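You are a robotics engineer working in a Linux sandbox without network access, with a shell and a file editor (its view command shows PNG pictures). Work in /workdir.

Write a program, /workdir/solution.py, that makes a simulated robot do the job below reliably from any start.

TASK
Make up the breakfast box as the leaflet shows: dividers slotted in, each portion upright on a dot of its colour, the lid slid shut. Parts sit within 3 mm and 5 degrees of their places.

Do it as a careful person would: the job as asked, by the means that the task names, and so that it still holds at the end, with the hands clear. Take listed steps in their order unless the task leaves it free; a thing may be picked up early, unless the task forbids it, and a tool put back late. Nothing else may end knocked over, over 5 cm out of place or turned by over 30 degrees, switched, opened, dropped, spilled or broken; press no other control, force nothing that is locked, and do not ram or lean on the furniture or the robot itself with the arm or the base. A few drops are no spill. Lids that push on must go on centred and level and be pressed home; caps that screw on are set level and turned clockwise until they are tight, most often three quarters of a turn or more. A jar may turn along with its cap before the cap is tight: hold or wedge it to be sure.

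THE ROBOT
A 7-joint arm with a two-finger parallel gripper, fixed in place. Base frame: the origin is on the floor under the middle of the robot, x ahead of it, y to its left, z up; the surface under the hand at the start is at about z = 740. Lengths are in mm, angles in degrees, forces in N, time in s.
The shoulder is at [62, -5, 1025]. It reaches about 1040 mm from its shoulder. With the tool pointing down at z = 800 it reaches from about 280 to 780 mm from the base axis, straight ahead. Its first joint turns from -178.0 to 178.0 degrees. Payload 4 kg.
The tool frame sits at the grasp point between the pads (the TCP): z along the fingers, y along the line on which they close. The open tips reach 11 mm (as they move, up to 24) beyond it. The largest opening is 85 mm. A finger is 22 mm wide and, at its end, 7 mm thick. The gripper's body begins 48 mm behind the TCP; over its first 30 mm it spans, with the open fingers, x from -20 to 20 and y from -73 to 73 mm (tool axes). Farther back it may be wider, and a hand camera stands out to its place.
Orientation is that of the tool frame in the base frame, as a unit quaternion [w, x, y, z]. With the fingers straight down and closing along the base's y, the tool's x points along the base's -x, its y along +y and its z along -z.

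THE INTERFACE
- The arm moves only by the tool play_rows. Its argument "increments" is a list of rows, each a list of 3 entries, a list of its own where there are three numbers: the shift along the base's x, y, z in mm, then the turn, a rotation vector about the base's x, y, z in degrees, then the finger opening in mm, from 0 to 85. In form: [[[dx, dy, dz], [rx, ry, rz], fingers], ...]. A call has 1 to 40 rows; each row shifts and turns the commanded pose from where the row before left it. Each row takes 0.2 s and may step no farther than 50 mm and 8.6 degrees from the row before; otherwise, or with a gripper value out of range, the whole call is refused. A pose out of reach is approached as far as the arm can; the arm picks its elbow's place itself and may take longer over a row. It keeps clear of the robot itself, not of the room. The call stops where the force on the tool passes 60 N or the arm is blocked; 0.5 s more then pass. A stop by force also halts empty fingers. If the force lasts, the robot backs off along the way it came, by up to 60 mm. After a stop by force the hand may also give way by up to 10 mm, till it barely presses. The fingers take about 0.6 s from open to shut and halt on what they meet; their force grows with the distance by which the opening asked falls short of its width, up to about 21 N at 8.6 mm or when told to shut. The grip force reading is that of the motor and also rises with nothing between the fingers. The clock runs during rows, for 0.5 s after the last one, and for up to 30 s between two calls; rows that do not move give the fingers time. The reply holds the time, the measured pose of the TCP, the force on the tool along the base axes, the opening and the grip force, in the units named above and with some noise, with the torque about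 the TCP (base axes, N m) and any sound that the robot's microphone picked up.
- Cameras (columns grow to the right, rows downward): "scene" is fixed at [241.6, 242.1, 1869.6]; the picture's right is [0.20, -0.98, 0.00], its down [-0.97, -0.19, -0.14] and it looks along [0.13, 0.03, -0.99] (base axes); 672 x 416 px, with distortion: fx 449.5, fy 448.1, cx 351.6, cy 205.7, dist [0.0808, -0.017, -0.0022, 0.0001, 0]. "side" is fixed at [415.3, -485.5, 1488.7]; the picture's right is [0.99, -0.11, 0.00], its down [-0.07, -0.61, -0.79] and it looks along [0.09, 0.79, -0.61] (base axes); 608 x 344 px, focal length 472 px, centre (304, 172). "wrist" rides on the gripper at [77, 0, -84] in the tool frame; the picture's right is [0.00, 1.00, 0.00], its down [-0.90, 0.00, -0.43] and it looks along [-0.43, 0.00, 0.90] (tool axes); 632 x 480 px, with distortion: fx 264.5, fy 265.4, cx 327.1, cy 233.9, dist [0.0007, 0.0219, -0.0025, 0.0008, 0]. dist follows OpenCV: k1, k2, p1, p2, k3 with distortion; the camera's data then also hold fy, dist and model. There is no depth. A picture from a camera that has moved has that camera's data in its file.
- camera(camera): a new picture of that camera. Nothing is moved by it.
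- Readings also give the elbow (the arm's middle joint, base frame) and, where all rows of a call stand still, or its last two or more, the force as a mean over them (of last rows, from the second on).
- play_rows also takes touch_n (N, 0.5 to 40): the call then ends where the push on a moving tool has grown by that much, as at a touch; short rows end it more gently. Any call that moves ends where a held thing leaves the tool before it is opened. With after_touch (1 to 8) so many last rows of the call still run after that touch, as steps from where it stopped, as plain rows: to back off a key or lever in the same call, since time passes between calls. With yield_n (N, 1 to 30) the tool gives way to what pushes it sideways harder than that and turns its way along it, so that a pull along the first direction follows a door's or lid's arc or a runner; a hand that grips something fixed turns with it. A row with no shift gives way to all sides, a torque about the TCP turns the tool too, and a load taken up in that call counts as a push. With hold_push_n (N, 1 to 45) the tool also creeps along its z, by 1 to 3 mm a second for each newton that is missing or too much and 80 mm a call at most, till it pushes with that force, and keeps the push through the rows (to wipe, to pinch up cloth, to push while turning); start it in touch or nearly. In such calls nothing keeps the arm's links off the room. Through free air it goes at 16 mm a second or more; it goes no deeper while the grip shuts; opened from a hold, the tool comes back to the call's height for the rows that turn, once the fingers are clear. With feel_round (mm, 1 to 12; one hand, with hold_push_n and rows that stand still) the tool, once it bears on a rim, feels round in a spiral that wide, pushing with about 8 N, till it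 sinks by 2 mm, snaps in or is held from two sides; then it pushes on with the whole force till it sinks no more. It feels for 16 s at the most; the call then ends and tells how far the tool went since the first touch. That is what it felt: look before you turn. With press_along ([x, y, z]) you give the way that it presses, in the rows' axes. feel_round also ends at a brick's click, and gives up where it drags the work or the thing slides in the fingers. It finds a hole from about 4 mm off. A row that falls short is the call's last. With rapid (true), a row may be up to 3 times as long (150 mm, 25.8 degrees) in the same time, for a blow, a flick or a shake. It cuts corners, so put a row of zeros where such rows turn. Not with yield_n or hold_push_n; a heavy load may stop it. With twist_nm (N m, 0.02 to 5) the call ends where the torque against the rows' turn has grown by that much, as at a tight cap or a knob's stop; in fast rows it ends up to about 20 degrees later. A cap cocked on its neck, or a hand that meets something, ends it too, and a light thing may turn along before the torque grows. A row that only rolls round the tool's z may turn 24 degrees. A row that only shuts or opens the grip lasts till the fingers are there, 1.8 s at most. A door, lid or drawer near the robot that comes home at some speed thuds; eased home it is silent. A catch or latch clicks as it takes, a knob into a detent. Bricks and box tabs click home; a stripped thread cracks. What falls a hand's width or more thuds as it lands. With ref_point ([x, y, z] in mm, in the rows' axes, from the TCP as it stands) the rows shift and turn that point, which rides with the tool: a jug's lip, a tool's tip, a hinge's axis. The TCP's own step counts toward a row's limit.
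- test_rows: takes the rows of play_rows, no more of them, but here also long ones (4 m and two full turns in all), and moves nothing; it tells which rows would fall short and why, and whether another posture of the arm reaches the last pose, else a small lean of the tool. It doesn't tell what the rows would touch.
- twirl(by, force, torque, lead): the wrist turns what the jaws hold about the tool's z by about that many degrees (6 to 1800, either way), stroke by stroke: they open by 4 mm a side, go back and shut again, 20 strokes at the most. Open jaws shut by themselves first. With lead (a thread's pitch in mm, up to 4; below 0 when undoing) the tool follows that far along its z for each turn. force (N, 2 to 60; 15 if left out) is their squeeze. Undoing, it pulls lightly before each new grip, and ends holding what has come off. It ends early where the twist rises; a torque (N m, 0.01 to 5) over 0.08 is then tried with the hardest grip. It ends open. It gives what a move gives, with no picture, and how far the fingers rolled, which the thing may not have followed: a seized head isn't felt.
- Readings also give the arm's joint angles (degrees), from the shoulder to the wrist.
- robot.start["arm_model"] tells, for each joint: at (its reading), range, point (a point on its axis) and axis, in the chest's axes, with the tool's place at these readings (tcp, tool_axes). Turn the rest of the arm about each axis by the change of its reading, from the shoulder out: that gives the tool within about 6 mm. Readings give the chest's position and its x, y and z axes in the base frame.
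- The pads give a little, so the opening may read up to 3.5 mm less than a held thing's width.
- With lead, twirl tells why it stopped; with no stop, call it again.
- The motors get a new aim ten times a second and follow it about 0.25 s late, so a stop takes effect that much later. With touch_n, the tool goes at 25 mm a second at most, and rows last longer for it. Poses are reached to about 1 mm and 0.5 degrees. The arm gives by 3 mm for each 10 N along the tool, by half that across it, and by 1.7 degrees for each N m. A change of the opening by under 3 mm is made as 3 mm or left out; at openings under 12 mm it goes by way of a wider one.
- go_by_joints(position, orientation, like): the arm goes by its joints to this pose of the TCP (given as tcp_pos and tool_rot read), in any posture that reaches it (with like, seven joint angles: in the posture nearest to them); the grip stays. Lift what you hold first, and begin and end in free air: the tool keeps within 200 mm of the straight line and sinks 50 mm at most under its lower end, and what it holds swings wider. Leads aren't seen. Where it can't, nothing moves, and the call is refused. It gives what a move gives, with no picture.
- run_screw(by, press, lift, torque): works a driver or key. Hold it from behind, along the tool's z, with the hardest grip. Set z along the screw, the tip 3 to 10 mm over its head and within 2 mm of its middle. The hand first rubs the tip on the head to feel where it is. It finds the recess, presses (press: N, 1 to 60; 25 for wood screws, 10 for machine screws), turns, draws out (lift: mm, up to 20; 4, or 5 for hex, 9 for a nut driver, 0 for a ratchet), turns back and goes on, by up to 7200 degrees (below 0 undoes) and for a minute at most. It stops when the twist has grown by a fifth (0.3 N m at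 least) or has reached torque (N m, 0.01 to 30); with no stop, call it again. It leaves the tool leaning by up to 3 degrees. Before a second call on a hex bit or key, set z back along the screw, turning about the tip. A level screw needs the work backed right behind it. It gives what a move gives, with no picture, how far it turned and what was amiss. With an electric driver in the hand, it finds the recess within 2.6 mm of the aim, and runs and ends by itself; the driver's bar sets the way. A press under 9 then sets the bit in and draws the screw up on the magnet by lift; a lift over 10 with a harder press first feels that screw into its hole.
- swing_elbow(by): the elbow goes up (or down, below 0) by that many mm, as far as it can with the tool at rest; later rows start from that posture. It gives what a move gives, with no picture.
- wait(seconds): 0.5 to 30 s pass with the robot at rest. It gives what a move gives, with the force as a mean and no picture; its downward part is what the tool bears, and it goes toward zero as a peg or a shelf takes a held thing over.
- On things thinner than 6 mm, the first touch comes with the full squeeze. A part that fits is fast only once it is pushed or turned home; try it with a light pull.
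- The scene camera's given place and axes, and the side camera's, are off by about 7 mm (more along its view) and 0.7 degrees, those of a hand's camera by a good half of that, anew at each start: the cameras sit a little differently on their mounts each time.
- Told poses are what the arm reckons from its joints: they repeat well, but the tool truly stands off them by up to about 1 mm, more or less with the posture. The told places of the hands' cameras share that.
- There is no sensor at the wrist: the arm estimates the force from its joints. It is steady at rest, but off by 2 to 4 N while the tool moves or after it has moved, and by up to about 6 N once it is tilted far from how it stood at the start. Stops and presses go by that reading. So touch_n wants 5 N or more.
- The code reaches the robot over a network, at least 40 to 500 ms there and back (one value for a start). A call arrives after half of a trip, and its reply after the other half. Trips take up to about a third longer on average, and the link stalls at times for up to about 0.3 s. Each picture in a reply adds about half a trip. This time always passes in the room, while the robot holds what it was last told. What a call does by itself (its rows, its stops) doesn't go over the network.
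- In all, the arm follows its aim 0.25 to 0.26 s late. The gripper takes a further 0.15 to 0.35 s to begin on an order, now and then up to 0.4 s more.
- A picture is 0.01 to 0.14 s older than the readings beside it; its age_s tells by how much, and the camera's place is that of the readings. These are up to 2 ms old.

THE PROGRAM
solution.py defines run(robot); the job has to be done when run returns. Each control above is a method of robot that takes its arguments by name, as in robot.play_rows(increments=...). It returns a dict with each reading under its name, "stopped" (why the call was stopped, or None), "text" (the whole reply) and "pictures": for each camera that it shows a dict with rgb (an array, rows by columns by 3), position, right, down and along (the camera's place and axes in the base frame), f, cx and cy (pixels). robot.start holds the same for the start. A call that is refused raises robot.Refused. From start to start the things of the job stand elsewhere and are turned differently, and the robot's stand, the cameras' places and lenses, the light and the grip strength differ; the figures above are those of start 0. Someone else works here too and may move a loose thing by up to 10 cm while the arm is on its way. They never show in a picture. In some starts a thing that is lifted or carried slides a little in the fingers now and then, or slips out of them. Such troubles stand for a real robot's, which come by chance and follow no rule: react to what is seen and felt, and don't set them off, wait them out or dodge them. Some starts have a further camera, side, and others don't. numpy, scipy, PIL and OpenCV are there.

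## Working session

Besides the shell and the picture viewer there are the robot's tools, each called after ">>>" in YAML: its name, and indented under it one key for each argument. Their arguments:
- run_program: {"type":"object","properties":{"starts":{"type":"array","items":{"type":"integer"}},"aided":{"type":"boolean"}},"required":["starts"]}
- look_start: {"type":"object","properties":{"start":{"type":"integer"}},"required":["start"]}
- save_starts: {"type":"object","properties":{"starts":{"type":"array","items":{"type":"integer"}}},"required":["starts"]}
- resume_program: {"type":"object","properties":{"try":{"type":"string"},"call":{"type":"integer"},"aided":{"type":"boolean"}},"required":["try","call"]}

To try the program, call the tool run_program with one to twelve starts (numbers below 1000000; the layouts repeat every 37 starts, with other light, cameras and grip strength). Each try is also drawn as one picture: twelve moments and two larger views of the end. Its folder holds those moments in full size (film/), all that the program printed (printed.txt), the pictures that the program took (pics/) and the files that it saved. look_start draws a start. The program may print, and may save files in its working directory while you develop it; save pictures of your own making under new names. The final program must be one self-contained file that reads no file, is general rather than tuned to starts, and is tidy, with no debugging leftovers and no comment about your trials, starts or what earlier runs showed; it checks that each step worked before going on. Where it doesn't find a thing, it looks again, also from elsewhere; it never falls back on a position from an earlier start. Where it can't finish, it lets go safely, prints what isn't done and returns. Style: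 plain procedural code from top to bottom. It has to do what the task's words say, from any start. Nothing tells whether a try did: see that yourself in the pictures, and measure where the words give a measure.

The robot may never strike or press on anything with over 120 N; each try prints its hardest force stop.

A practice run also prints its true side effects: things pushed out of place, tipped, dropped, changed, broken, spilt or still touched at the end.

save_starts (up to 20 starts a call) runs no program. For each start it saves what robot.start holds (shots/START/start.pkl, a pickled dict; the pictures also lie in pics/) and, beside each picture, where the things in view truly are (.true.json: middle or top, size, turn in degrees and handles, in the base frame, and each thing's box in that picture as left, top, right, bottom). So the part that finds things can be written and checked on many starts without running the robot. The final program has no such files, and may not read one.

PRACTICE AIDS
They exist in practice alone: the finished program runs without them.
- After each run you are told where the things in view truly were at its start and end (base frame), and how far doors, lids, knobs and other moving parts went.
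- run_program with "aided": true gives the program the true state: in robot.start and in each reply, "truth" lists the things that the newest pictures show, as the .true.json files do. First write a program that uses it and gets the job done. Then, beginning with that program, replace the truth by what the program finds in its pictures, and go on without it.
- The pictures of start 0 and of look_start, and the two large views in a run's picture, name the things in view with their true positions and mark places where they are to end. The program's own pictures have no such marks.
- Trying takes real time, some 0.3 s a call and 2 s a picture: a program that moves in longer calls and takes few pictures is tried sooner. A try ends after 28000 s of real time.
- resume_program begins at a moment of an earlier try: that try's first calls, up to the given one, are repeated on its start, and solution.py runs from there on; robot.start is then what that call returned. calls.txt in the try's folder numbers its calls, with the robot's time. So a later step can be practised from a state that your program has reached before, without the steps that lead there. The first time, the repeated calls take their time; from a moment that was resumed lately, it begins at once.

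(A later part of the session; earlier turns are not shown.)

```bash
cd /workdir && cat src/40_box.py src/45_hunt.py
```

```text
# ----------------------------------------------------------------- the box

def divider_size(index):
    return np.array([SHORT if index else LONG, THICK, HIGH])


def plate(at, index):
    return block(at, np.zeros(3), divider_size(index))


def divider_slot(index):
    """Where the long divider (0) and the short ones (1 to 4) belong."""
    if index == 0:
        return chain(bench.box, pose(Z * HIGH / 2, np.eye(3)))
    return chain(bench.box, pose([(index - 2.5) * PITCH, 0, HIGH / 2], turn(Z * 90)))


def box_block():
    return block(bench.box, Z * RIM / 2, (*2 * (INNER + WALL), RIM))


def box_walls():
    (length, width), middle = INNER + WALL / 2, RIM / 2
    return [block(bench.box, (0, width, middle), (2 * length + WALL, WALL, RIM)),
            block(bench.box, (0, -width, middle), (2 * length + WALL, WALL, RIM)),
            block(bench.box, (-length, 0, middle), (WALL, 2 * width, RIM)),
            block(bench.box, (length, 0, SILL / 2), (WALL, 2 * width, SILL))]


def box_floor():
    return block(bench.box, Z * MAT / 2, (*2 * (INNER + WALL), -MAT))


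def dot_solids(colours):
    return [block(bench.box, dot, (2 * DOT_RADIUS, 2 * DOT_RADIUS, 0.0)) for dot, colour in zip(DOTS, COLOURS) if colour in colours]


def box_solids():
    """The box's walls and what has been put into it."""
    dividers = [plate(divider_slot(index), index) for index in range(bench.dividers)]
    portions = [can(chain(bench.box, pose(dot + Z * PORTIONS[colour][1] / 2, np.eye(3))), *PORTIONS[colour])
                for dot, colour in zip(DOTS[:bench.packed], COLOURS)]
    return box_walls() + dividers + portions


@functools.lru_cache(maxsize=None)
def dots_outline():
    return joined([ring_outline(dot, DOT_RADIUS, 24) for dot in DOTS])


def rim_outline(eye):
    """The edges of the box's rim; an outer edge counts only where the wall's outer face is out of view."""
    edges = []
    for side, (more, out) in itertools.product((1, -1), ((0.0, -1), (WALL, 1))):
        (x, y), end = INNER + more, SILL if side > 0 else RIM
        along, across = side * out * ((out < 0) | (side * eye[:2] < (x, y)))
        edges.append(line_outline((2 - x, side * y, RIM), (x - 8, side * y, RIM), Y * across, 4.0))
        edges.append(line_outline((side * x, 6 - y, end), (side * x, y - 6, end), X * along, 3.0))
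    return joined(edges)


def spot_box(view, low, high, height, yaws):
    """The box's rough pose from its pattern of dots, and about how many dots bear it out."""
    points = grid(low, high, 4.0, height)
    image, seen = plan_view(view, cv2.blur(view.rgb, (2, 2)), points)
    image = np.clip(image, 0, 255).astype(np.uint8)
    contrast = shade(cv2.blur(image, (3, 3))) - shade(cv2.medianBlur(image, 19))
    maps = [np.exp(-0.5 * np.sum(((contrast - DOT_SHADES[c]) / [0.2, 0.11, 0.15]) ** 2, axis=-1)) for c in COLOURS]
    maps = [cv2.dilate(cv2.blur(m * seen, (3, 3)), np.ones((3, 3))) for m in maps]
    patterns = [np.array([[x, y, 1.0]]) for x, y, _ in DOTS]
    return peak_pose(*best_matches(maps, patterns, points, yaws), points)


def outward_yaw(point):
    return heading(point - shoulder())


def find_box():
    """Find the box roughly, and set up the bench frame on it."""
    pictures, home = arm.robot.start["pictures"], arm.at
    for swing in (0.0, 45.0, -45.0, 90.0, -90.0, 0.0):
        if swing:
            spot = turn(Z * swing) @ home.p
            move(pose(spot, tool_down(heading(spot), 20.0)), step=20.0)
            pictures = {name: arm.robot.camera(camera=name)["pictures"][name] for name in pictures}
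        found, score = max((spot_box(make_view(picture, name == "wrist"), (-500, -1000), (1100, 1000),
                                     FLOOR_IN_BASE, range(0, 360, 3)) for name, picture in pictures.items()),
                           key=lambda match: match[1])
        if score > 4.5:
            use_frame(found)
            bench.box = pose(np.zeros(3), np.eye(3))
            return
    raise Trouble("the box was not found")


def fit_camera(views):
    """Measure the box and the hand camera's error together; returns the share of the dots' rims that fit."""
    spread = np.array([10, 10, 0.5, 2, 5, 5, 5, 0.5, 0.5, 0.5])

    def as_seen(x, view):
        error = chain(view.camera, inverse(nudged(view.camera, x[4:])))
        return chain(error, on_ground(bench.box, x))

    def dots_in(view):
        return sights_of([view], lambda x, eye: moved_outline(as_seen(x, view), dots_outline()),
                         seen_past(box_walls(), 4.0))[0]

    def accept(x):
        bench.box = on_ground(bench.box, x)
        arm.camera_error = arm.camera_error + x[4:]
        for view in views:
            aimed(view, arm.camera_error)

    yaws = heading(bench.box.R[:, 0]) + np.arange(-4, 4.1)
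    spots = [(view, *spot_box(view, bench.box.p[:2] - (230, 140), bench.box.p[:2] + (230, 140), 0.0, yaws))
             for view in views]

    def misses(x):
        gaps = [(project(view, place(as_seen(x, view), DOTS)) - project(view, place(spot, DOTS))).ravel() / 8
                for view, spot, score in spots if score > 4]
        return np.concatenate([*gaps, x / spread])

    accept(least_squares(misses, np.zeros(10), x_scale=spread, loss="soft_l1").x)
    for reaches in ((10, 7, 4), (3, 2, 2)):
        x, share = fit_outline([dots_in(view) for view in views], spread, reaches, 3.0)
        accept(x)
    return share


def balance_colours(views):
    """Take out the camera's colour cast: the dark dots never clip, and together they are nearly grey."""
    rings = [ring_outline(dot, 10.0, 12)[0] for dot, colour in zip(DOTS, COLOURS)
             if colour in ("purple", "brown", "green", "black")]
    dark = np.mean([np.log(np.median(np.vstack([sample(view.rgb, project(view, ring)) for view in views]), axis=0))
                    for ring in rings], axis=0)
    arm.gain = np.float32(np.exp(dark.mean() - dark + [0.02, -0.005, -0.015]))


def calibrate():
    """Look at the dots from all round, and put the bench frame on the box as measured."""
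    ahead = outward_yaw(np.zeros(3))
    for _ in range(3):
        views = [look_at(bench.box.p, 330.0, ahead, 20.0)]
        bench.box, _ = spot_box(views[0], (-320, -240), (320, 240), 0.0, np.arange(-30, 30.1, 1.5))
        for along, distance, yaw, tilt in ((-60, 260, 110, 15), (0, 240, 50, 0), (0, 220, 0, 20),
                                           (0, 240, -50, 25), (60, 260, -110, 5)):
            views.append(look_at(place(bench.box, X * along), distance, ahead + yaw, tilt))
        if fit_camera(views) > 0.7:
            use_frame(bench.box)
            bench.box = pose(np.zeros(3), np.eye(3))
            balance_colours([aimed(view, arm.camera_error) for view in views])
            return
    raise Trouble("the box's dots were not seen well")


def on_ground(at, x):
    return nudged(at, [*x[:3], 0, 0, x[3]])


def fit_box(views, at):
    """The box's pose fitted to its rim and to the dots that can be seen, and the share of them that fit."""
    bench.box = at

    def sights_in(view):
        hiding = held_solids(view.tool) + ([block(bench.lid, np.zeros(3), LID)] if bench.lid else [])
        edges = rim_outline(local(at, view.camera.p))
        return (sights_of([view], lambda x, eye: moved_outline(on_ground(at, x), edges), seen_past(hiding), 0)
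                + sights_of([view], lambda x, eye: moved_outline(on_ground(at, x), dots_outline()),
                            seen_past(hiding + box_solids(), 3.0)))

    x, share = fit_outline([sight for view in views for sight in sights_in(view)],
                           [2, 2, 0.4 * len(views), 0.7], (12, 7, 3, 2), 3.0)
    return on_ground(at, x), share


def spot_rim(view, near):
    """The box's rough pose from its rim alone, which shows as a light band."""
    points = grid(near.p[:2] - (320, 220), near.p[:2] + (320, 220), 2.0, RIM)
    light, seen = plan_view(view, np.log(view.rgb[..., 0] + 6), points)
    band = np.clip(cv2.blur(light, (3, 3)) - cv2.blur(light, (7, 7)), -0.08, 0.08) * seen
    x, y = INNER + WALL / 2
    pattern = np.array([(along, side, 1.0) for along in np.linspace(-x, x, 28) for side in (y, -y)]
                       + [(-x, across, 1.5) for across in np.linspace(-y, y, 12)])
    found, _ = peak_pose(*best_matches([band], [pattern], points, heading(near.R[:, 0]) + np.arange(-35, 35.1)), points)
    return shifted(found, Z * (near.p[2] - RIM))


def track_box(view=None):
    """Measure the box, which stands loose, in this view; without one, or if it is not there, look for it."""
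    known = bench.box
    if view:
        bench.box, share = fit_box([view], known)
        if share > 0.6:
            return
    for distance, yaw, tilt in ((290.0, 0, 20), (380.0, 40, 25), (380.0, -40, 10)):
        view = look_at(known.p + Z * 30, distance, outward_yaw(known.p) + yaw, tilt)
        for start in (known, spot_rim(view, known)):
            bench.box, share = fit_box([view], start)
            if share > 0.6:
                return
    bench.box = known
    raise Trouble("the box was lost from sight")


# ------------------------------------------------ finding what has fallen

def scatter(count):
    """Two rows of numbers that spread this many points evenly over the unit square."""
    steps = np.arange(count) + 0.5
    return steps / count, steps * 0.618034 % 1


def surface_of(solid):
    """Points all over a solid's surface in its own frame, and their outward normals scaled by the area they stand for."""
    half, parts = solid.half, []
    if solid.round:
        for end, count, area in ((0, 72, 4 * half[2]), (1, 24, half[0]), (-1, 24, half[0])):
            a, b = scatter(count)
            outward = np.array([level(360 * angle) for angle in b])
            points = outward * np.sqrt(a)[:, None] + Z * end if end else outward + np.outer(2 * a - 1, Z)
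            parts.append((points * half, (np.tile(Z * end, (count, 1)) if end else outward) * np.pi * half[0] * area / count))
        return joined(parts)
    for axis, side in itertools.product(range(3), (1, -1)):
        area = 4 * np.prod(half) / half[axis]
        count = min(55, round(math.sqrt(area) / 1.3))
        points = np.insert(2 * np.array(scatter(count)) - 1, axis, side, axis=0).T
        parts.append((points * half, np.tile(np.eye(3)[axis] * side * area / count, (count, 1))))
    return joined(parts)


def clue_from(view, likeness, alike, others):
    """How much each pixel speaks for or against a thing of this likeness, and how far off the known solids are there."""
    rows, columns = likeness.shape
    pixels = grid((0.5, 0.5), (columns, rows), 2.0, 0.0)[..., :2]
    lens = np.c_[np.eye(3, 2) * view.focal, [*view.centre, 1]]
    slopes = cv2.undistortPoints(pixels.reshape(-1, 1, 2), lens, view.dist).reshape(pixels.shape)
    rays, eye = unit(np.dstack([slopes, np.ones(slopes.shape[:2])])) @ view.camera.R.T, view.camera.p
    to_alike, to_others = first_hit(alike, eye, eye + rays, 1.5), first_hit(others, eye, eye + rays, 0.0)
    depth, news, free = (cv2.resize(np.float32(image), (columns, rows), interpolation=cv2.INTER_NEAREST) for image in (
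        np.minimum(to_alike, to_others), np.where(to_alike < to_others + 4, 0.1, 1.0), in_sight(view, eye + 200 * rays)))
    return SimpleNamespace(view=view, depth=depth, evidence=free * cv2.blur(news * likeness - 0.7 * (1 - likeness), (3, 3)))


def explained(clue, solid):
    """A clue without the evidence for this solid."""
    outline = np.int32(project(clue.view, place(solid.pose, surface_of(solid)[0])).round())
    mask = cv2.dilate(cv2.fillConvexPoly(np.zeros(clue.depth.shape, np.uint8), cv2.convexHull(outline), 1), np.ones((7, 7)))
    return SimpleNamespace(view=clue.view, depth=clue.depth, evidence=np.where(mask, np.minimum(clue.evidence, 0), clue.evidence))


def evidence_at(clue, points):
    uv = np.clip(np.int32(project(clue.view, points) + 0.5), 0, np.array(clue.depth.shape[::-1]) - 1)
    spots = uv[..., 1], uv[..., 0]
    return clue.evidence[spots] * (np.linalg.norm(points - clue.view.camera.p, axis=-1) < clue.depth[spots] + 2)


def hunt_scores(clues, shape, centres, turns, solids):
    """How well a shape in each of these poses covers the evidence in the views, neither sunk into anything nor afloat."""
    points, normals = (np.float32(part @ turns.as_matrix().transpose(0, 2, 1)) for part in surface_of(shape))
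    points += centres[:, None]
    cover = 0.0
    for clue in clues:
        to_eye = clue.view.camera.p - centres
        weight = (clue.view.camera.p[2] - 20) ** 2 / np.linalg.norm(to_eye, axis=1) / to_eye[:, 2] ** 2 / len(clues)
        cover += weight * np.sum(np.maximum(np.einsum("nkj,nj->nk", normals, to_eye), 0) * evidence_at(clue, points), axis=1)
    points = points[:, ::3]
    near = [solid for solid in solids if distance_to(solid, centres).min() < shape.half.max() + 20]
    gaps = np.min([points[..., 2] - TABLE] + [distance_to(solid, points) for solid in near], axis=0)
    props = np.minimum(gaps, points[..., 2] - MAT)
    afloat = np.max([np.where((points - centres[:, None]) @ side > -8, props, 50).min(axis=1)
                     for side in (X, -X, Y, -Y)], axis=0)
    return (4 * cover / np.linalg.norm(normals[0], axis=1).sum()
            - 0.05 * np.maximum(-gaps, 0).mean(axis=1) - 0.02 * np.maximum(afloat - 8, 0))


def hunt_score(clues, solid, solids):
    return float(hunt_scores(clues, solid, solid.pose.p[None], Rotation.from_matrix([solid.pose.R]), solids)[0])


def guesses_among(points, shape, random):
    """Poses of a shape that lies along pairs of these points."""
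    length, count = 2 * shape.half.max(), 2500
    starts, ends = random.choice(points, count), random.choice(points, (count, 12))
    spans = np.linalg.norm(ends - starts[:, None], axis=2)
    spans[spans > length] = 0
    span = spans.max(axis=1)[:, None]
    along = unit(ends[np.arange(count), spans.argmax(axis=1)] - starts + 1e-3)
    across = unit(np.cross(along, random.normal(size=(count, 3))))
    axes = np.roll([along, across, np.cross(along, across)], shape.half.argmax(), axis=0)
    centres = starts + along * (span + (length - span) * random.uniform(-1, 1, (count, 1))) / 2
    return centres, Rotation.from_matrix(axes.transpose(1, 2, 0))


def hunt(clues, shape, spot, reach, solids):
    """The likeliest poses of a shape that lies anyhow within reach of a spot, with their scores; found by breeding guesses."""
    random, found = np.random.default_rng(0), []
    points = random.uniform((*spot[:2] - reach, TABLE), (*spot[:2] + reach, 90.0), (400000, 3))
    votes = np.array([evidence_at(clue, points) for clue in clues])
    points = points[(votes.min(axis=0) > -0.3) & (np.sum(votes > 0.4, axis=0) >= 2)]
    levers = np.hypot(shape.half[[1, 2, 0]], shape.half[[2, 0, 1]])
    while len(points) > 8 and len(found) < 3:
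        centres, turns = guesses_among(points, shape, random)
        for size in np.geomspace(1.0, 0.06, 30):
            parents = np.tile(np.argsort(-hunt_scores(clues, shape, centres, turns, solids))[:20], 16)
            jitter = random.normal(0, size, (len(parents), 6)) * random.integers(0, 2, (len(parents), 6))
            jitter[:20] = 0
            centres = centres[parents] + turns[parents].apply(jitter[:, :3] * (6 + shape.half / 8))
            turns = turns[parents] * Rotation.from_rotvec(jitter[:, 3:] * 8 / levers)
        best = SimpleNamespace(pose=pose(centres[0], turns[0].as_matrix()), half=shape.half, round=shape.round)
        found.append((hunt_score(clues, best, solids), best.pose))
        clues = [explained(clue, best) for clue in clues]
        points = points[np.sum([evidence_at(clue, points) > 0.4 for clue in clues], axis=0) >= 2]
    return sorted(found, key=lambda candidate: -candidate[0])


def views_round(spot, distance, apart, sides=3):
    """Views of a spot from different sides."""
    ahead = outward_yaw(spot)
    return [look_at(spot + apart * shift * level(ahead + angle), distance, ahead, 30.0)
            for shift, angle in ((1.0, 90), (0.75, 180), (1.0, -90), (1.3, 0))[:sides]]


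def sightings(shape, likeness, last, alike, others):
    """Look for a fallen thing, first where it last was; yields each likely pose with the clues from close by."""
    def clues_round(spot, distance, apart):
        return [clue_from(view, likeness(view), alike, others) for view in views_round(spot, distance, apart, 4)]

    size = shape.half.max()
    for spot in np.array([last * [1, 1, 0], bench.box.p, (-280, -100, 0), (0, -160, 0), (280, -100, 0), (450, -60, 0)]):
        for score, at in hunt(clues_round(spot, 300.0, 110.0), shape, spot, 220.0 + size, alike + others)[:2]:
            debug("far", at.p, score)
            if score > 0.12:
                clues = clues_round(at.p, 160.0 + 0.7 * size, 90.0)
                for score, seen in hunt(clues, shape, at.p, 40.0 + size, alike + others)[:1]:
                    debug("near", seen.p, score)
                    if score > 0.15:
                        yield seen, clues


def walnut_in(view):
    """How likely each pixel shows walnut, which is redder than the pale wood, and darker in the shade."""
    light, red, yellow = np.moveaxis(shade(cv2.GaussianBlur(view.rgb, (0, 0), 0.8) * arm.gain), -1, 0)
    light = light - np.median(light[:260])
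    ruddy = red + 0.012 - yellow * (0.633 - 0.113 * yellow + 0.07 * light)
    dim = np.clip((-0.3 - light) / 0.4, 0, 1)
    margins = [ruddy / (0.02 + 0.025 * np.maximum(-0.6 - light, 0)), (0.16 - ruddy) / 0.04,
               (yellow - 0.16 * (1 - dim)) / 0.06, (red - 0.12 + 0.08 * dim) / 0.04, (0.35 - light) / 0.15]
    return np.clip(0.5 + np.min(margins, axis=0) / 2, 0, 1)
```

```bash
cd /workdir && cat src/60_portion_sight.py src/70_portions.py
```

```text
# ------------------------------------------------------ seeing the portions

def stand(centre, axis):
    """A portion's pose: its z runs from the foot to the top, its y is level."""
    across = unit(np.cross(Z, axis)) if abs(axis[2]) < 0.9999 else Y
    across = unit(across - axis * (across @ axis))
    return pose(centre, np.array([np.cross(across, axis), across, axis]).T)


def lowest(colour, at):
    radius, height = PORTIONS[colour]
    rise = abs(at.R[2, 2])
    return at.p[2] - rise * height / 2 - math.sqrt(max(0.0, 1 - rise ** 2)) * radius


def portion_outline(colour, at, eye):
    """A portion's rims and the two lines that bound its side; only those in view point outward."""
    radius, height = PORTIONS[colour]
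    eye = local(at, eye)
    parts = []
    for end, rounding in zip((1, -1), ROUNDING[colour in JARS]):
        points, tangents, outward = ring_outline(Z * end * (height / 2 - rounding), radius - rounding, 32)
        over_face, over_side = end * eye[2] - height / 2, outward @ eye - radius
        bounds = (over_face > 0) != (over_side > 0)
        normals = unit(np.where(bounds[:, None], outward * abs(over_face) + Z * end * np.abs(over_side)[:, None],
                                outward + Z * end))
        shown = bounds | ((over_side > 0) & (end > 0))
        parts.append((points + rounding * normals, tangents, normals * shown[:, None]))
    reach = math.hypot(*eye[:2])
    for side in (1, -1):
        outward = level(heading(eye) + side * math.degrees(math.acos(min(radius / reach, 1.0))))
        parts.append(line_outline(radius * outward - Z * (height / 2 - 4), radius * outward + Z * (height / 2 - 1),
                                  outward * (reach > 2 * radius), 4.0))
    return moved_outline(at, joined(parts))


def label_outline(colour, at, eye):
    """The two edges of a jar's label; only the parts that face the eye point outward."""
    points, tangents, outward = ring_outline(np.zeros(3), PORTIONS[colour][0], 32)
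    shown = np.sum(outward * unit(local(at, eye) - points), axis=1) > 0.25
    return moved_outline(at, joined([(points + Z * height, tangents, np.outer(shown, Z * np.sign(height)))
                                     for height in LABEL_EDGES]))


def fit_portion(views, colour, at, spread, reaches, usable=in_sight):
    """Fit a portion to the edges in the views; spread is for its shift in the frame's and its turn in its own axes."""
    def posed(x):
        return nudged(shifted(at, x[:3]), [0, 0, 0, x[3], x[4], 0])

    x, share = fit_outline(sights_of(views, lambda x, eye: portion_outline(colour, posed(x), eye), usable),
                           spread, reaches)
    return posed(x), share


def colour_scores(views, colour, centres, axes):
    """How well portions with these centres and axes cover their colour, and no more than that."""
    radius, height = PORTIONS[colour]
    middle = centres.mean(axis=0)
    patch = grid((-45, -45), (46, 46), 3.0, 0.0).reshape(-1, 3)
    total, weight = np.zeros(len(centres)), np.full(len(centres), 10.0)
    for view in views:
        frame = stand(middle, unit(view.camera.p - middle))
        seen = in_sight(view, place(frame, patch))
        if seen.mean() < 0.3:
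            continue
        maps, uv = colour_maps(view), project(view, place(frame, patch[seen]))
        own = sample(maps[colour], uv)
        merit = own - 0.6 * (sample(maps["mat"], uv) + sample(maps["wood"], uv))
        if colour in JARS:
            merit += 0.5 * sample(maps["white"], uv)
        facing = axes @ frame.R
        along = unit(facing[:, :2] + [1e-6, 0])
        offset = np.float32(patch[seen][None, :, :2] - local(frame, centres)[:, None, :2])
        length = np.abs(offset[..., 0] * along[:, :1] + offset[..., 1] * along[:, 1:])
        width = np.abs(offset[..., 1] * along[:, :1] - offset[..., 0] * along[:, 1:])
        outside = np.maximum(width - radius, length - np.hypot(facing[:, :1], facing[:, 1:2]) * height / 2
                             - np.abs(facing[:, 2:]) * np.sqrt(np.maximum(radius ** 2 - width ** 2, 0)))
        cover = np.clip(0.5 - outside / 3, 0, 1)
        total += cover @ merit - (np.clip(3.0 - outside / 3, 0, 1) - cover) @ own
        weight += cover.sum(axis=1)
    return total / weight


def colour_score(views, colour, at):
    return float(colour_scores(views, colour, at.p[None], at.R[None, :, 2])[0])


def colour_shares(views, at):
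    """How much of a portion at this pose shows each colour."""
    inner = place(at, np.vstack([ring_outline(Z * height, 13.0, 12)[0] for height in (-14, 0, 12, 19)]))
    pixels = [(colour_maps(view), project(view, inner[in_sight(view, inner)])) for view in views]
    return {colour: float(np.mean(np.concatenate([sample(maps[colour], uv) for maps, uv in pixels] + [[0.0]])))
            for colour in PORTIONS}


def rested(views, colour, at, grounds, usable=in_sight):
    """Fit a portion again as it must rest on the nearest ground: upright, on its side or leaning; with a score."""
    lean = angle_between(at.R[:, 2] * np.sign(at.R[2, 2]), Z)
    axis, freedom = (([0, 0, 1], [0.01, 0.01]) if lean < 12 else ([1, 1, 0], [5, 0.01]) if lean > 80
                     else ([1, 1, 1], [4, 4]))
    at = stand(at.p, unit(at.R[:, 2] * axis))
    gap = min((ground - lowest(colour, at) for ground in grounds), key=abs)
    at, share = fit_portion(views, colour, shifted(at, Z * gap), [3, 3, 0.01, *freedom], (4, 3, 2), usable)
    return colour_score(views, colour, at) + share - 0.05 * all(axis), stand(at.p, at.R[:, 2])


def portion_near(views, colour, spot):
    """A score and the pose of a portion of about this colour near a spot, standing or lying."""
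    radius, height = PORTIONS[colour]
    guesses = []
    for axes, rise in (([Z], height / 2), ([level(angle) for angle in range(0, 180, 20)], radius)):
        centres = np.vstack([grid(spot[:2] - 12, spot[:2] + 13, 4.0, ground + rise).reshape(-1, 3)
                             for ground in (MAT, TABLE)])
        centres, axes = np.repeat(centres, len(axes), axis=0), np.tile(axes, (len(centres), 1))
        scores = colour_scores(views, colour, centres, axes)
        best = scores.argmax()
        if scores[best] > -0.1:
            at, share = fit_portion(views, colour, stand(centres[best], axes[best]), [5, 5, 3, 8, 8], (6, 4, 2, 2))
            afloat = max(0.0, lowest(colour, at) - 5, TABLE - 5 - lowest(colour, at))
            guesses.append((colour_score(views, colour, at) + share - afloat / 10, stand(at.p, at.R[:, 2])))
    return max(guesses, key=lambda guess: guess[0], default=(0.0, None))


def best_rest(views, colour, at):
    """The best of the ways in which a portion may rest near this pose, also aslant on the mat's edge; with a score."""
    height = PORTIONS[colour][1]
    guesses = [rested(views, colour, way, [ground]) for way in (at, turned_over(at)) for ground in (MAT, TABLE)]
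    if abs(at.R[2, 2]) > 0.7:
        top = (at.p + at.R[:, 2] * np.sign(at.R[2, 2]) * height / 2) * [1, 1, 0] + Z * (TABLE + height + 3.5)
        for axis in (turn(17.0 * level(angle)) @ Z for angle in range(0, 360, 45)):
            leaning = fit_portion(views, colour, stand(top - axis * height / 2, axis), [5, 5, 3, 8, 8], (6, 4, 2))[0]
            guesses.append(rested(views, colour, leaning, (MAT, TABLE)))
    return max(guesses, key=lambda guess: guess[0])


def spot_portions(views, colours, taken):
    """A pose or None for each portion in this list of colours, leaving out the solids that are taken."""
    points = grid((-480, -275), (640, 125), 4.0, 20.0)
    free = np.all([distance_to(solid, points) > 8 for solid in taken], axis=0)
    guesses = []
    for colour in dict.fromkeys(colours):
        cover = cv2.blur(mean_plan(views, lambda view: colour_maps(view)[colour], points), (7, 7))
        cover = (cover - 0.7 * cv2.blur(cover, (21, 21))) * free
        for spot in peaks(cover, points, colours.count(colour) + 2, 30.0, max(0.06, 0.35 * cover.max())):
            near = [view for view in views if in_sight(view, points[spot][None])[0]]
            score, at = portion_near(near, colour, points[spot])
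            guesses.append((score * min(1.0, 0.4 + 0.3 * len(near)), at, near))
    things = []
    for score, at, near in sorted(guesses, key=lambda guess: -guess[0]):
        if score > 0.55 and all(np.linalg.norm(at.p - other.p) > 30 for _, other, _ in things):
            things.append((score, at, near))
    shares = [colour_shares(near, at) for _, at, near in things]
    merit = np.array([[score * math.sqrt(share[colour]) for (score, _, _), share in zip(things, shares)]
                      for colour in colours])
    poses = [None] * len(colours)
    for row, column in zip(*linear_sum_assignment(merit, maximize=True)):
        if merit[row, column] > 0.25:
            _, at, near = things[column]
            at = fit_portion(near, colours[row], at, [3, 3, 3, 8, 8], (3, 2))[0]
            poses[row] = rested(near, colours[row], at, (MAT, TABLE))[1]
    return poses


def lettering(views, colour, at, end, usable):
    """The contrast of fine detail on one end's face (1 top, -1 foot) in each view that shows it."""
    face = place(at, grid((-12, -12), (12.1, 12.1), 0.8, end * PORTIONS[colour][1] / 2))
    inner = np.linalg.norm(face - face.mean(axis=(0, 1)), axis=-1) < 11
    contrasts = []
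    for view in views:
        if unit(view.camera.p - at.p) @ at.R[:, 2] * end > 0.45 and usable(view, face[inner]).all():
            tone = np.log(sample(view.rgb, project(view, face))[..., :2] + 6).mean(axis=-1)
            detail = cv2.GaussianBlur(tone, (0, 0), 0.7) - cv2.GaussianBlur(tone, (0, 0), 2.5)
            contrasts.append(float(detail[inner].std()))
    return contrasts


def label_height(views, colour, at, usable):
    """How far the label on a portion's side lies from its middle toward its top; 0 if no view shows it."""
    heights = np.arange(-16.0, 16.1, 0.5)
    ink = np.zeros(len(heights))
    for view in views:
        eye = local(at, view.camera.p)
        arc = [PORTIONS[colour][0] * level(heading(eye) + angle) for angle in np.arange(-50, 50.1, 2.0)]
        side = place(at, arc + heights[:, None, None] * Z)
        seen = usable(view, side).all(axis=0)
        if abs(unit(eye)[2]) < 0.9 and seen.sum() > 20:
            light = shade(sample(view.rgb, project(view, side[:, seen])))[..., 0]
            ink += (np.percentile(light, 70, axis=1) if colour in JARS
                    else np.abs(light - gaussian_filter1d(light, 3.0, axis=1)).mean(axis=1))
    ink = np.maximum(ink - np.percentile(ink, [15, 90]).mean(), 0)
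    return float(ink @ heights / (ink.sum() + 1e-9))


def portion_solids(but=None):
    """The portions that are still outside the box."""
    return [can(at, *PORTIONS[COLOURS[index]]) for index, at in enumerate(bench.portions)
            if at and index >= bench.packed and index != but]


def survey():
    """Find the portions that are not yet packed, looking farther round while one is missing."""
    views = []
    for spots in ([(300, -140), (440, -150), (450, 0), (320, 0)], [(520, -70), (230, -60), (370, -70)],
                  [(130, -200), (-80, -200), (-280, -190), (-330, -60), (-200, -120)]):
        views += [look_at((x, y, 15), 330.0, 90.0 if x < 400 else 60.0, 25.0) for x, y in spots]
        bench.portions[bench.packed:] = spot_portions(views, COLOURS[bench.packed:], [box_block()])
        if all(bench.portions[bench.packed:]):
            return


def inspect(index):
    """Measure a portion and its neighbours from close by; returns the views."""
    spot = bench.portions[index].p
    views = views_round(spot, 215.0, 60.0)
    for other in range(bench.packed, len(COLOURS)):
        at, colour = bench.portions[other], COLOURS[other]
        if at and np.linalg.norm(at.p - spot) < 90 and not in_box(at):
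            score, seen = portion_near(views, colour, at.p)
            if score < 0.9: debug("inspect", other, score, seen and seen.p - at.p)
            if score < 0.55:
                raise Trouble(f"the {colour} portion is no longer where it was")
            _, seen = best_rest(views, colour, seen) if other == index else rested(views, colour, seen, (MAT, TABLE))
            bench.portions[other] = seen if seen.R[:, 2] @ at.R[:, 2] > 0 else turned_over(seen)
    return views


def turned_over(at):
    return stand(at.p, -at.R[:, 2])


def find_top(index, views):
    """Tell a portion's top from its foot, unless it stands as it was found.

    The label on its side lies nearer to the foot, and only the top is lettered.
    """
    at, colour = bench.portions[index], COLOURS[index]
    if abs(at.R[2, 2]) < 0.5:
        away = at.R[:, 2] * np.sign(at.R[:, 2] @ (level(outward_yaw(at.p)) + 0.3 * X))
        views = views + [look_at(at.p - 70 * away, 200.0, heading(away), 40.0)]
    elif colour not in bench.handled:
        bench.portions[index] = at if at.R[2, 2] > 0 else turned_over(at)
        return
    usable = seen_past(portion_solids(index))
    faces = [end * np.clip(2.5 * math.log(contrast / PLAIN + 1e-3), -1, 1)
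             for end in (1, -1) for contrast in lettering(views, colour, at, end, usable)]
    debug("top", np.round(faces, 1), label_height(views, colour, at, usable))
    if 2 * sum(faces) / (len(faces) + 0.5) < label_height(views, colour, at, usable):
        bench.portions[index] = turned_over(at)


# ------------------------------------------------------ packing the portions

def in_box(at):
    return distance_to(box_block(), at.p) < 0


def dot_place(index):
    return chain(bench.box, pose(DOTS[index] + Z * PORTIONS[COLOURS[index]][1] / 2, np.eye(3)))


def portion_grips(colour):
    """The ways to hold a portion, as the tool's pose on it and the width held: by its sides, or by its ends."""
    radius, height = PORTIONS[colour]
    grips = []
    for slant in range(-180, 180, 5):
        R = tool_down(0.0, slant)
        along = -R[2, 2] * abs(R[2, 2]) * (36.5 - height / 2)
        grips.append((pose(Z * along + R[:, 2] * (9.0 - tip_reach(2 * radius)), R), 2 * radius))
    for roll in (90, -90):
        R = turn(X * roll) @ tool_down(0.0)
        grips.append((pose(R[:, 2] * (5.0 - tip_reach(height)), R), height))
    return grips


def best_hold(colour, at, grip, opening, solids, least=0.3):
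    """The best tool pose for this grip on a portion, turned any way about its axis, or None."""
    holds = []
    for spin in range(0, 360, 15):
        tool = chain(nudged(at, [0, 0, 0, 0, 0, spin]), grip)
        tilt = angle_between(tool.R[:, 2], -Z)
        if tilt < 62 and abs(tool.R[2, 1]) < 0.2 and reachable(tool):
            room = min(clearance(shifted(tool, Z * up), opening, solids, min(MAT, lowest(colour, at)) - 1)
                       for up in (0.0, 14.0, 32.0))
            merit = min(room, 6.0) + 0.08 * min(reach_margin(tool), 15.0) - 0.02 * tilt
            holds += [SimpleNamespace(tool=tool, room=room, merit=merit)] * (room > least)
    return max(holds, key=lambda hold: hold.merit, default=None)


def obstacles(but):
    return box_solids() + portion_solids(but)


def picks_of(index):
    """The grips with which a portion can be taken from where it is: (grip, width, hold)."""
    colour, at, solids = COLOURS[index], bench.portions[index], obstacles(index)
    options = [(grip, width, best_hold(colour, at, grip, width + 5, solids, -1.0 if in_box(at) else 0.3))
               for grip, width in portion_grips(colour)]
    return [option for option in options if option[2]]


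def best_plan(index, picks, targets):
    """The best way to take a portion and set it down at one of these poses, or None."""
    solids, plans = obstacles(index), []
    for target, (grip, width, pick) in itertools.product(targets, picks):
        put = best_hold(COLOURS[index], target, grip, width + RELEASE, solids)
        if put:
            plans.append(SimpleNamespace(index=index, pick=pick, width=width, target=target,
                                         merit=pick.merit + 2 * put.merit))
    return max(plans, key=lambda plan: plan.merit, default=None)


def free_spots():
    """Bare places on the mat, first those on the portions' side of the box."""
    for x, y in ((310, -100), (-280, -150)):
        views = [look_at((x + more, y, 0), 330.0, 90.0, 20.0) for more in (-40, 40)]
        points = grid((x - 150, y - 170), (x + 170, y + 190), 4.0, MAT)
        bare = np.max([np.prod(plan_view(view, colour_maps(view)["mat"], points), axis=0) for view in views], axis=0)
        room = 4.0 * cv2.distanceTransform(np.pad(np.uint8(cv2.blur(bare, (3, 3)) > 0.4), 1), cv2.DIST_L2, 5)[1:-1, 1:-1]
        for solid in obstacles(None):
            room = np.minimum(room, distance_to(solid, points + Z * 20))
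        for spot in peaks(room, points, 3, 50.0, 52.0):
            yield points[spot]


def plan_aside(index, spot, picks):
    """A way to set a portion down on a bare spot: upright, or else lying so that it can be stood up next."""
    colour = COLOURS[index]
    radius, height = PORTIONS[colour]
    plan = best_plan(index, picks, [stand(spot + Z * height / 2, Z)])
    if plan:
        return plan
    lying = [stand(spot + Z * radius, level(angle)) for angle in range(0, 360, 20)]
    slanted = [(grip, width) for grip, width in portion_grips(colour) if 0.6 < -grip.R[2, 2] < 0.72]
    handy = [at for at in lying if any(best_hold(colour, at, grip, width + 16, obstacles(index)) for grip, width in slanted)]
    return best_plan(index, picks[::2], handy) or best_plan(index, picks, handy) or best_plan(index, picks[::2], lying)


def plan_move(index):
    """The next move that brings a portion nearer to its dot: there at once, upright first, or a neighbour away."""
    picks = picks_of(index)
    plan = best_plan(index, picks, [dot_place(index)])
    if plan:
        return plan
    here = bench.portions[index].p
    others = [other for other in range(index + 1, len(COLOURS))
              if bench.portions[other] and np.linalg.norm(bench.portions[other].p - here) < 90]
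    for mover in [index] + sorted(others, key=lambda other: np.linalg.norm(bench.portions[other].p - here)):
        picks = picks if mover == index else picks_of(mover)
        for spot in free_spots() if picks else ():
            plan = plan_aside(mover, spot, picks)
            if plan:
                return plan
    raise Trouble(f"there is no way to take the {COLOURS[index]} portion")


def take_portion(plan):
    colour, at = COLOURS[plan.index], bench.portions[plan.index]
    grip = chain(inverse(at), plan.pick.tool)
    travel(shifted(plan.pick.tool, Z * 70), opening=85.0)
    view = look()
    lying = abs(at.R[2, 2]) < 0.5
    seen, share = fit_portion([view], colour, at, [2, 2, 0.2, 2 if lying else 0.2, 0.2], (8, 4, 2),
                              seen_past(obstacles(plan.index), -3.0))
    if share < 0.55 or plan.pick.room < 3 or np.linalg.norm(seen.p - at.p) > 2.5: debug("hover", share, colour_score([view], colour, seen), seen.p - at.p, "room", plan.pick.room, "tilt", angle_between(plan.pick.tool.R[:, 2], -Z))
    if share < 0.4 or np.linalg.norm(seen.p - at.p) > 5:
        raise Trouble(f"the {colour} portion is no longer where it was")
    tool = chain(seen, grip)
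    set_fingers(plan.width + 5 + np.clip(plan.pick.room, -1.0, 12.0))
    reach_down(tool, 38.0, f"{colour} portion")
    bench.handled.add(colour)
    grasp(f"{colour} portion", can(inverse(grip), *PORTIONS[colour]), plan.width, plan.width - 10)
    move(shifted(tool, Z * 25), step=6.0)


def measure_held_portion(colour, view):
    """Fit the held portion. It may have slid down between the pads, or sit askew in them."""
    def fitted(start, spread, reaches, doubt):
        def slid(x):
            return pose(start.p + x[:3], turn([x[3], x[4], 0]) @ start.R)

        def outline(x, eye):
            return joined([part(colour, chain(view.tool, slid(x)), eye) for part in parts])

        x, share = fit_outline(sights_of([view], outline), spread, reaches)
        return share - doubt, slid(x)

    parts = [portion_outline, label_outline] if colour in JARS else [portion_outline]
    fits = [fitted(arm.held.pose, [0.8, 0.5, 0.3, 0.1, 0.2], (6, 4, 3, 2), 0.0)]
    fits += [fitted(shifted(arm.held.pose, -drop * tool.R[2]), [0.8, 0.5, 0.3, 0.1, 0.5], (4, 3, 2), 0.12)
             for tool in (view.tool, arm.held.origin) for drop in (3.0, 6.0, 9.0)]
    axis = arm.held.pose.R[:, 2]
    if max(share for share, _ in fits) < 0.55 and abs(unit(arm.mount.p - arm.held.pose.p) @ axis) < 0.9:
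        skews = [turn(15.0 * level(angle)) for angle in range(0, 360, 45)]
        askew = [fitted(chain(pose(Z * 12 - R @ Z * 12, R), arm.held.pose), [3, 1.5, 3, 4, 6], (8, 5, 3, 2), 0.2)
                 for R in skews]
        fits += [(share, held) for share, held in askew if angle_between(held.R[:, 2], axis) > 8]
    share, held = max(fits, key=lambda fit: fit[0])
    debug_held(view, chain(view.tool, held), share)
    if share < 0.25:
        raise Trouble(f"the {colour} portion is not seen in the hand")
    arm.held.pose = held


def put_portion(plan):
    colour, packing = COLOURS[plan.index], in_box(plan.target)
    measure_held_portion(colour, look())
    put = best_hold(colour, plan.target, inverse(arm.held.pose), plan.width + RELEASE, obstacles(plan.index), -2.0)
    if not put:
        raise Trouble(f"the {colour} portion lies badly in the hand")
    spun = chain(inverse(plan.target), chain(put.tool, arm.held.pose))
    travel(shifted(put.tool, Z * 75))
    view = look()
    measure_held_portion(colour, view)
    if packing:
        track_box(view)
    target = chain(dot_place(plan.index) if packing else plan.target, spun)
    tool = tool_for(target)
    travel(shifted(tool, Z * 75))
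    if not lower(shifted(tool, Z * 4), 38.0, 8.0):
        settle()
        debug_set = arm.at.p - tool.p
        move(shifted(tool, (arm.aim.p - arm.at.p) * [1, 1, 0] - Z), step=2.5, touch_n=8.0)
    if (arm.at.p - tool.p)[2] > 12:
        raise Trouble(f"the {colour} portion met something on its way down")
    settle()
    if np.linalg.norm((arm.at.p - tool.p)[:2]) > 0.7 or abs((arm.at.p - tool.p)[2]) > 1.5: debug("set", arm.at.p - tool.p, arm.force)
    release(plan.width + RELEASE - arm.held.width)
    bench.portions[plan.index] = target


def fit_on_dot(views, index):
    """A packed portion's pose, upright somewhere in its cell, and the share of its outline that fits."""
    hiding = [solid for solid in box_solids() if distance_to(solid, dot_place(index).p) > 0]
    starts = [shifted(dot_place(index), shift) for shift in [0 * X] + [8 * level(angle) for angle in range(0, 360, 45)]]
    return max((fit_portion(views, COLOURS[index], start, [3, 3, 0.01, 0.01, 0.01], (6, 4, 2, 2), seen_past(hiding))
                for start in starts), key=lambda fit: fit[1])


def miss_from_dot(index):
    """Measure from above how far a portion that was put into the box stands from its dot."""
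    colour = COLOURS[index]
    free_hand()
    view = look()
    track_box(view)
    at, share = fit_on_dot([view], index)
    if share < 0.6 or np.linalg.norm(at.p - dot_place(index).p) > 1.5: debug("check", share, colour_shares([view], at)[colour], local(dot_place(index), at.p))
    if share < 0.4:
        raise Trouble(f"the {colour} portion is not seen on its dot")
    bench.portions[index] = at
    return np.linalg.norm(at.p - dot_place(index).p)


def pack(index):
    """Move portions until this one stands on its dot."""
    try:
        for _ in range(6):
            if not bench.portions[index]:
                survey()
            if not bench.portions[index]:
                raise Trouble(f"the {COLOURS[index]} portion was not found")
            if not in_box(bench.portions[index]):
                find_top(index, inspect(index))
            debug_truth(index)
            plan = plan_move(index)
            take_portion(plan)
            put_portion(plan)
            if in_box(plan.target):
                miss = miss_from_dot(index)
                if miss < 2.3 or (miss < 3 and not best_plan(index, picks_of(index), [dot_place(index)])):
                    bench.packed += 1
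                    return
        raise Trouble(f"the {COLOURS[index]} portion is not yet on its dot")
    except Trouble:
        bench.portions[index] = None
        raise
```

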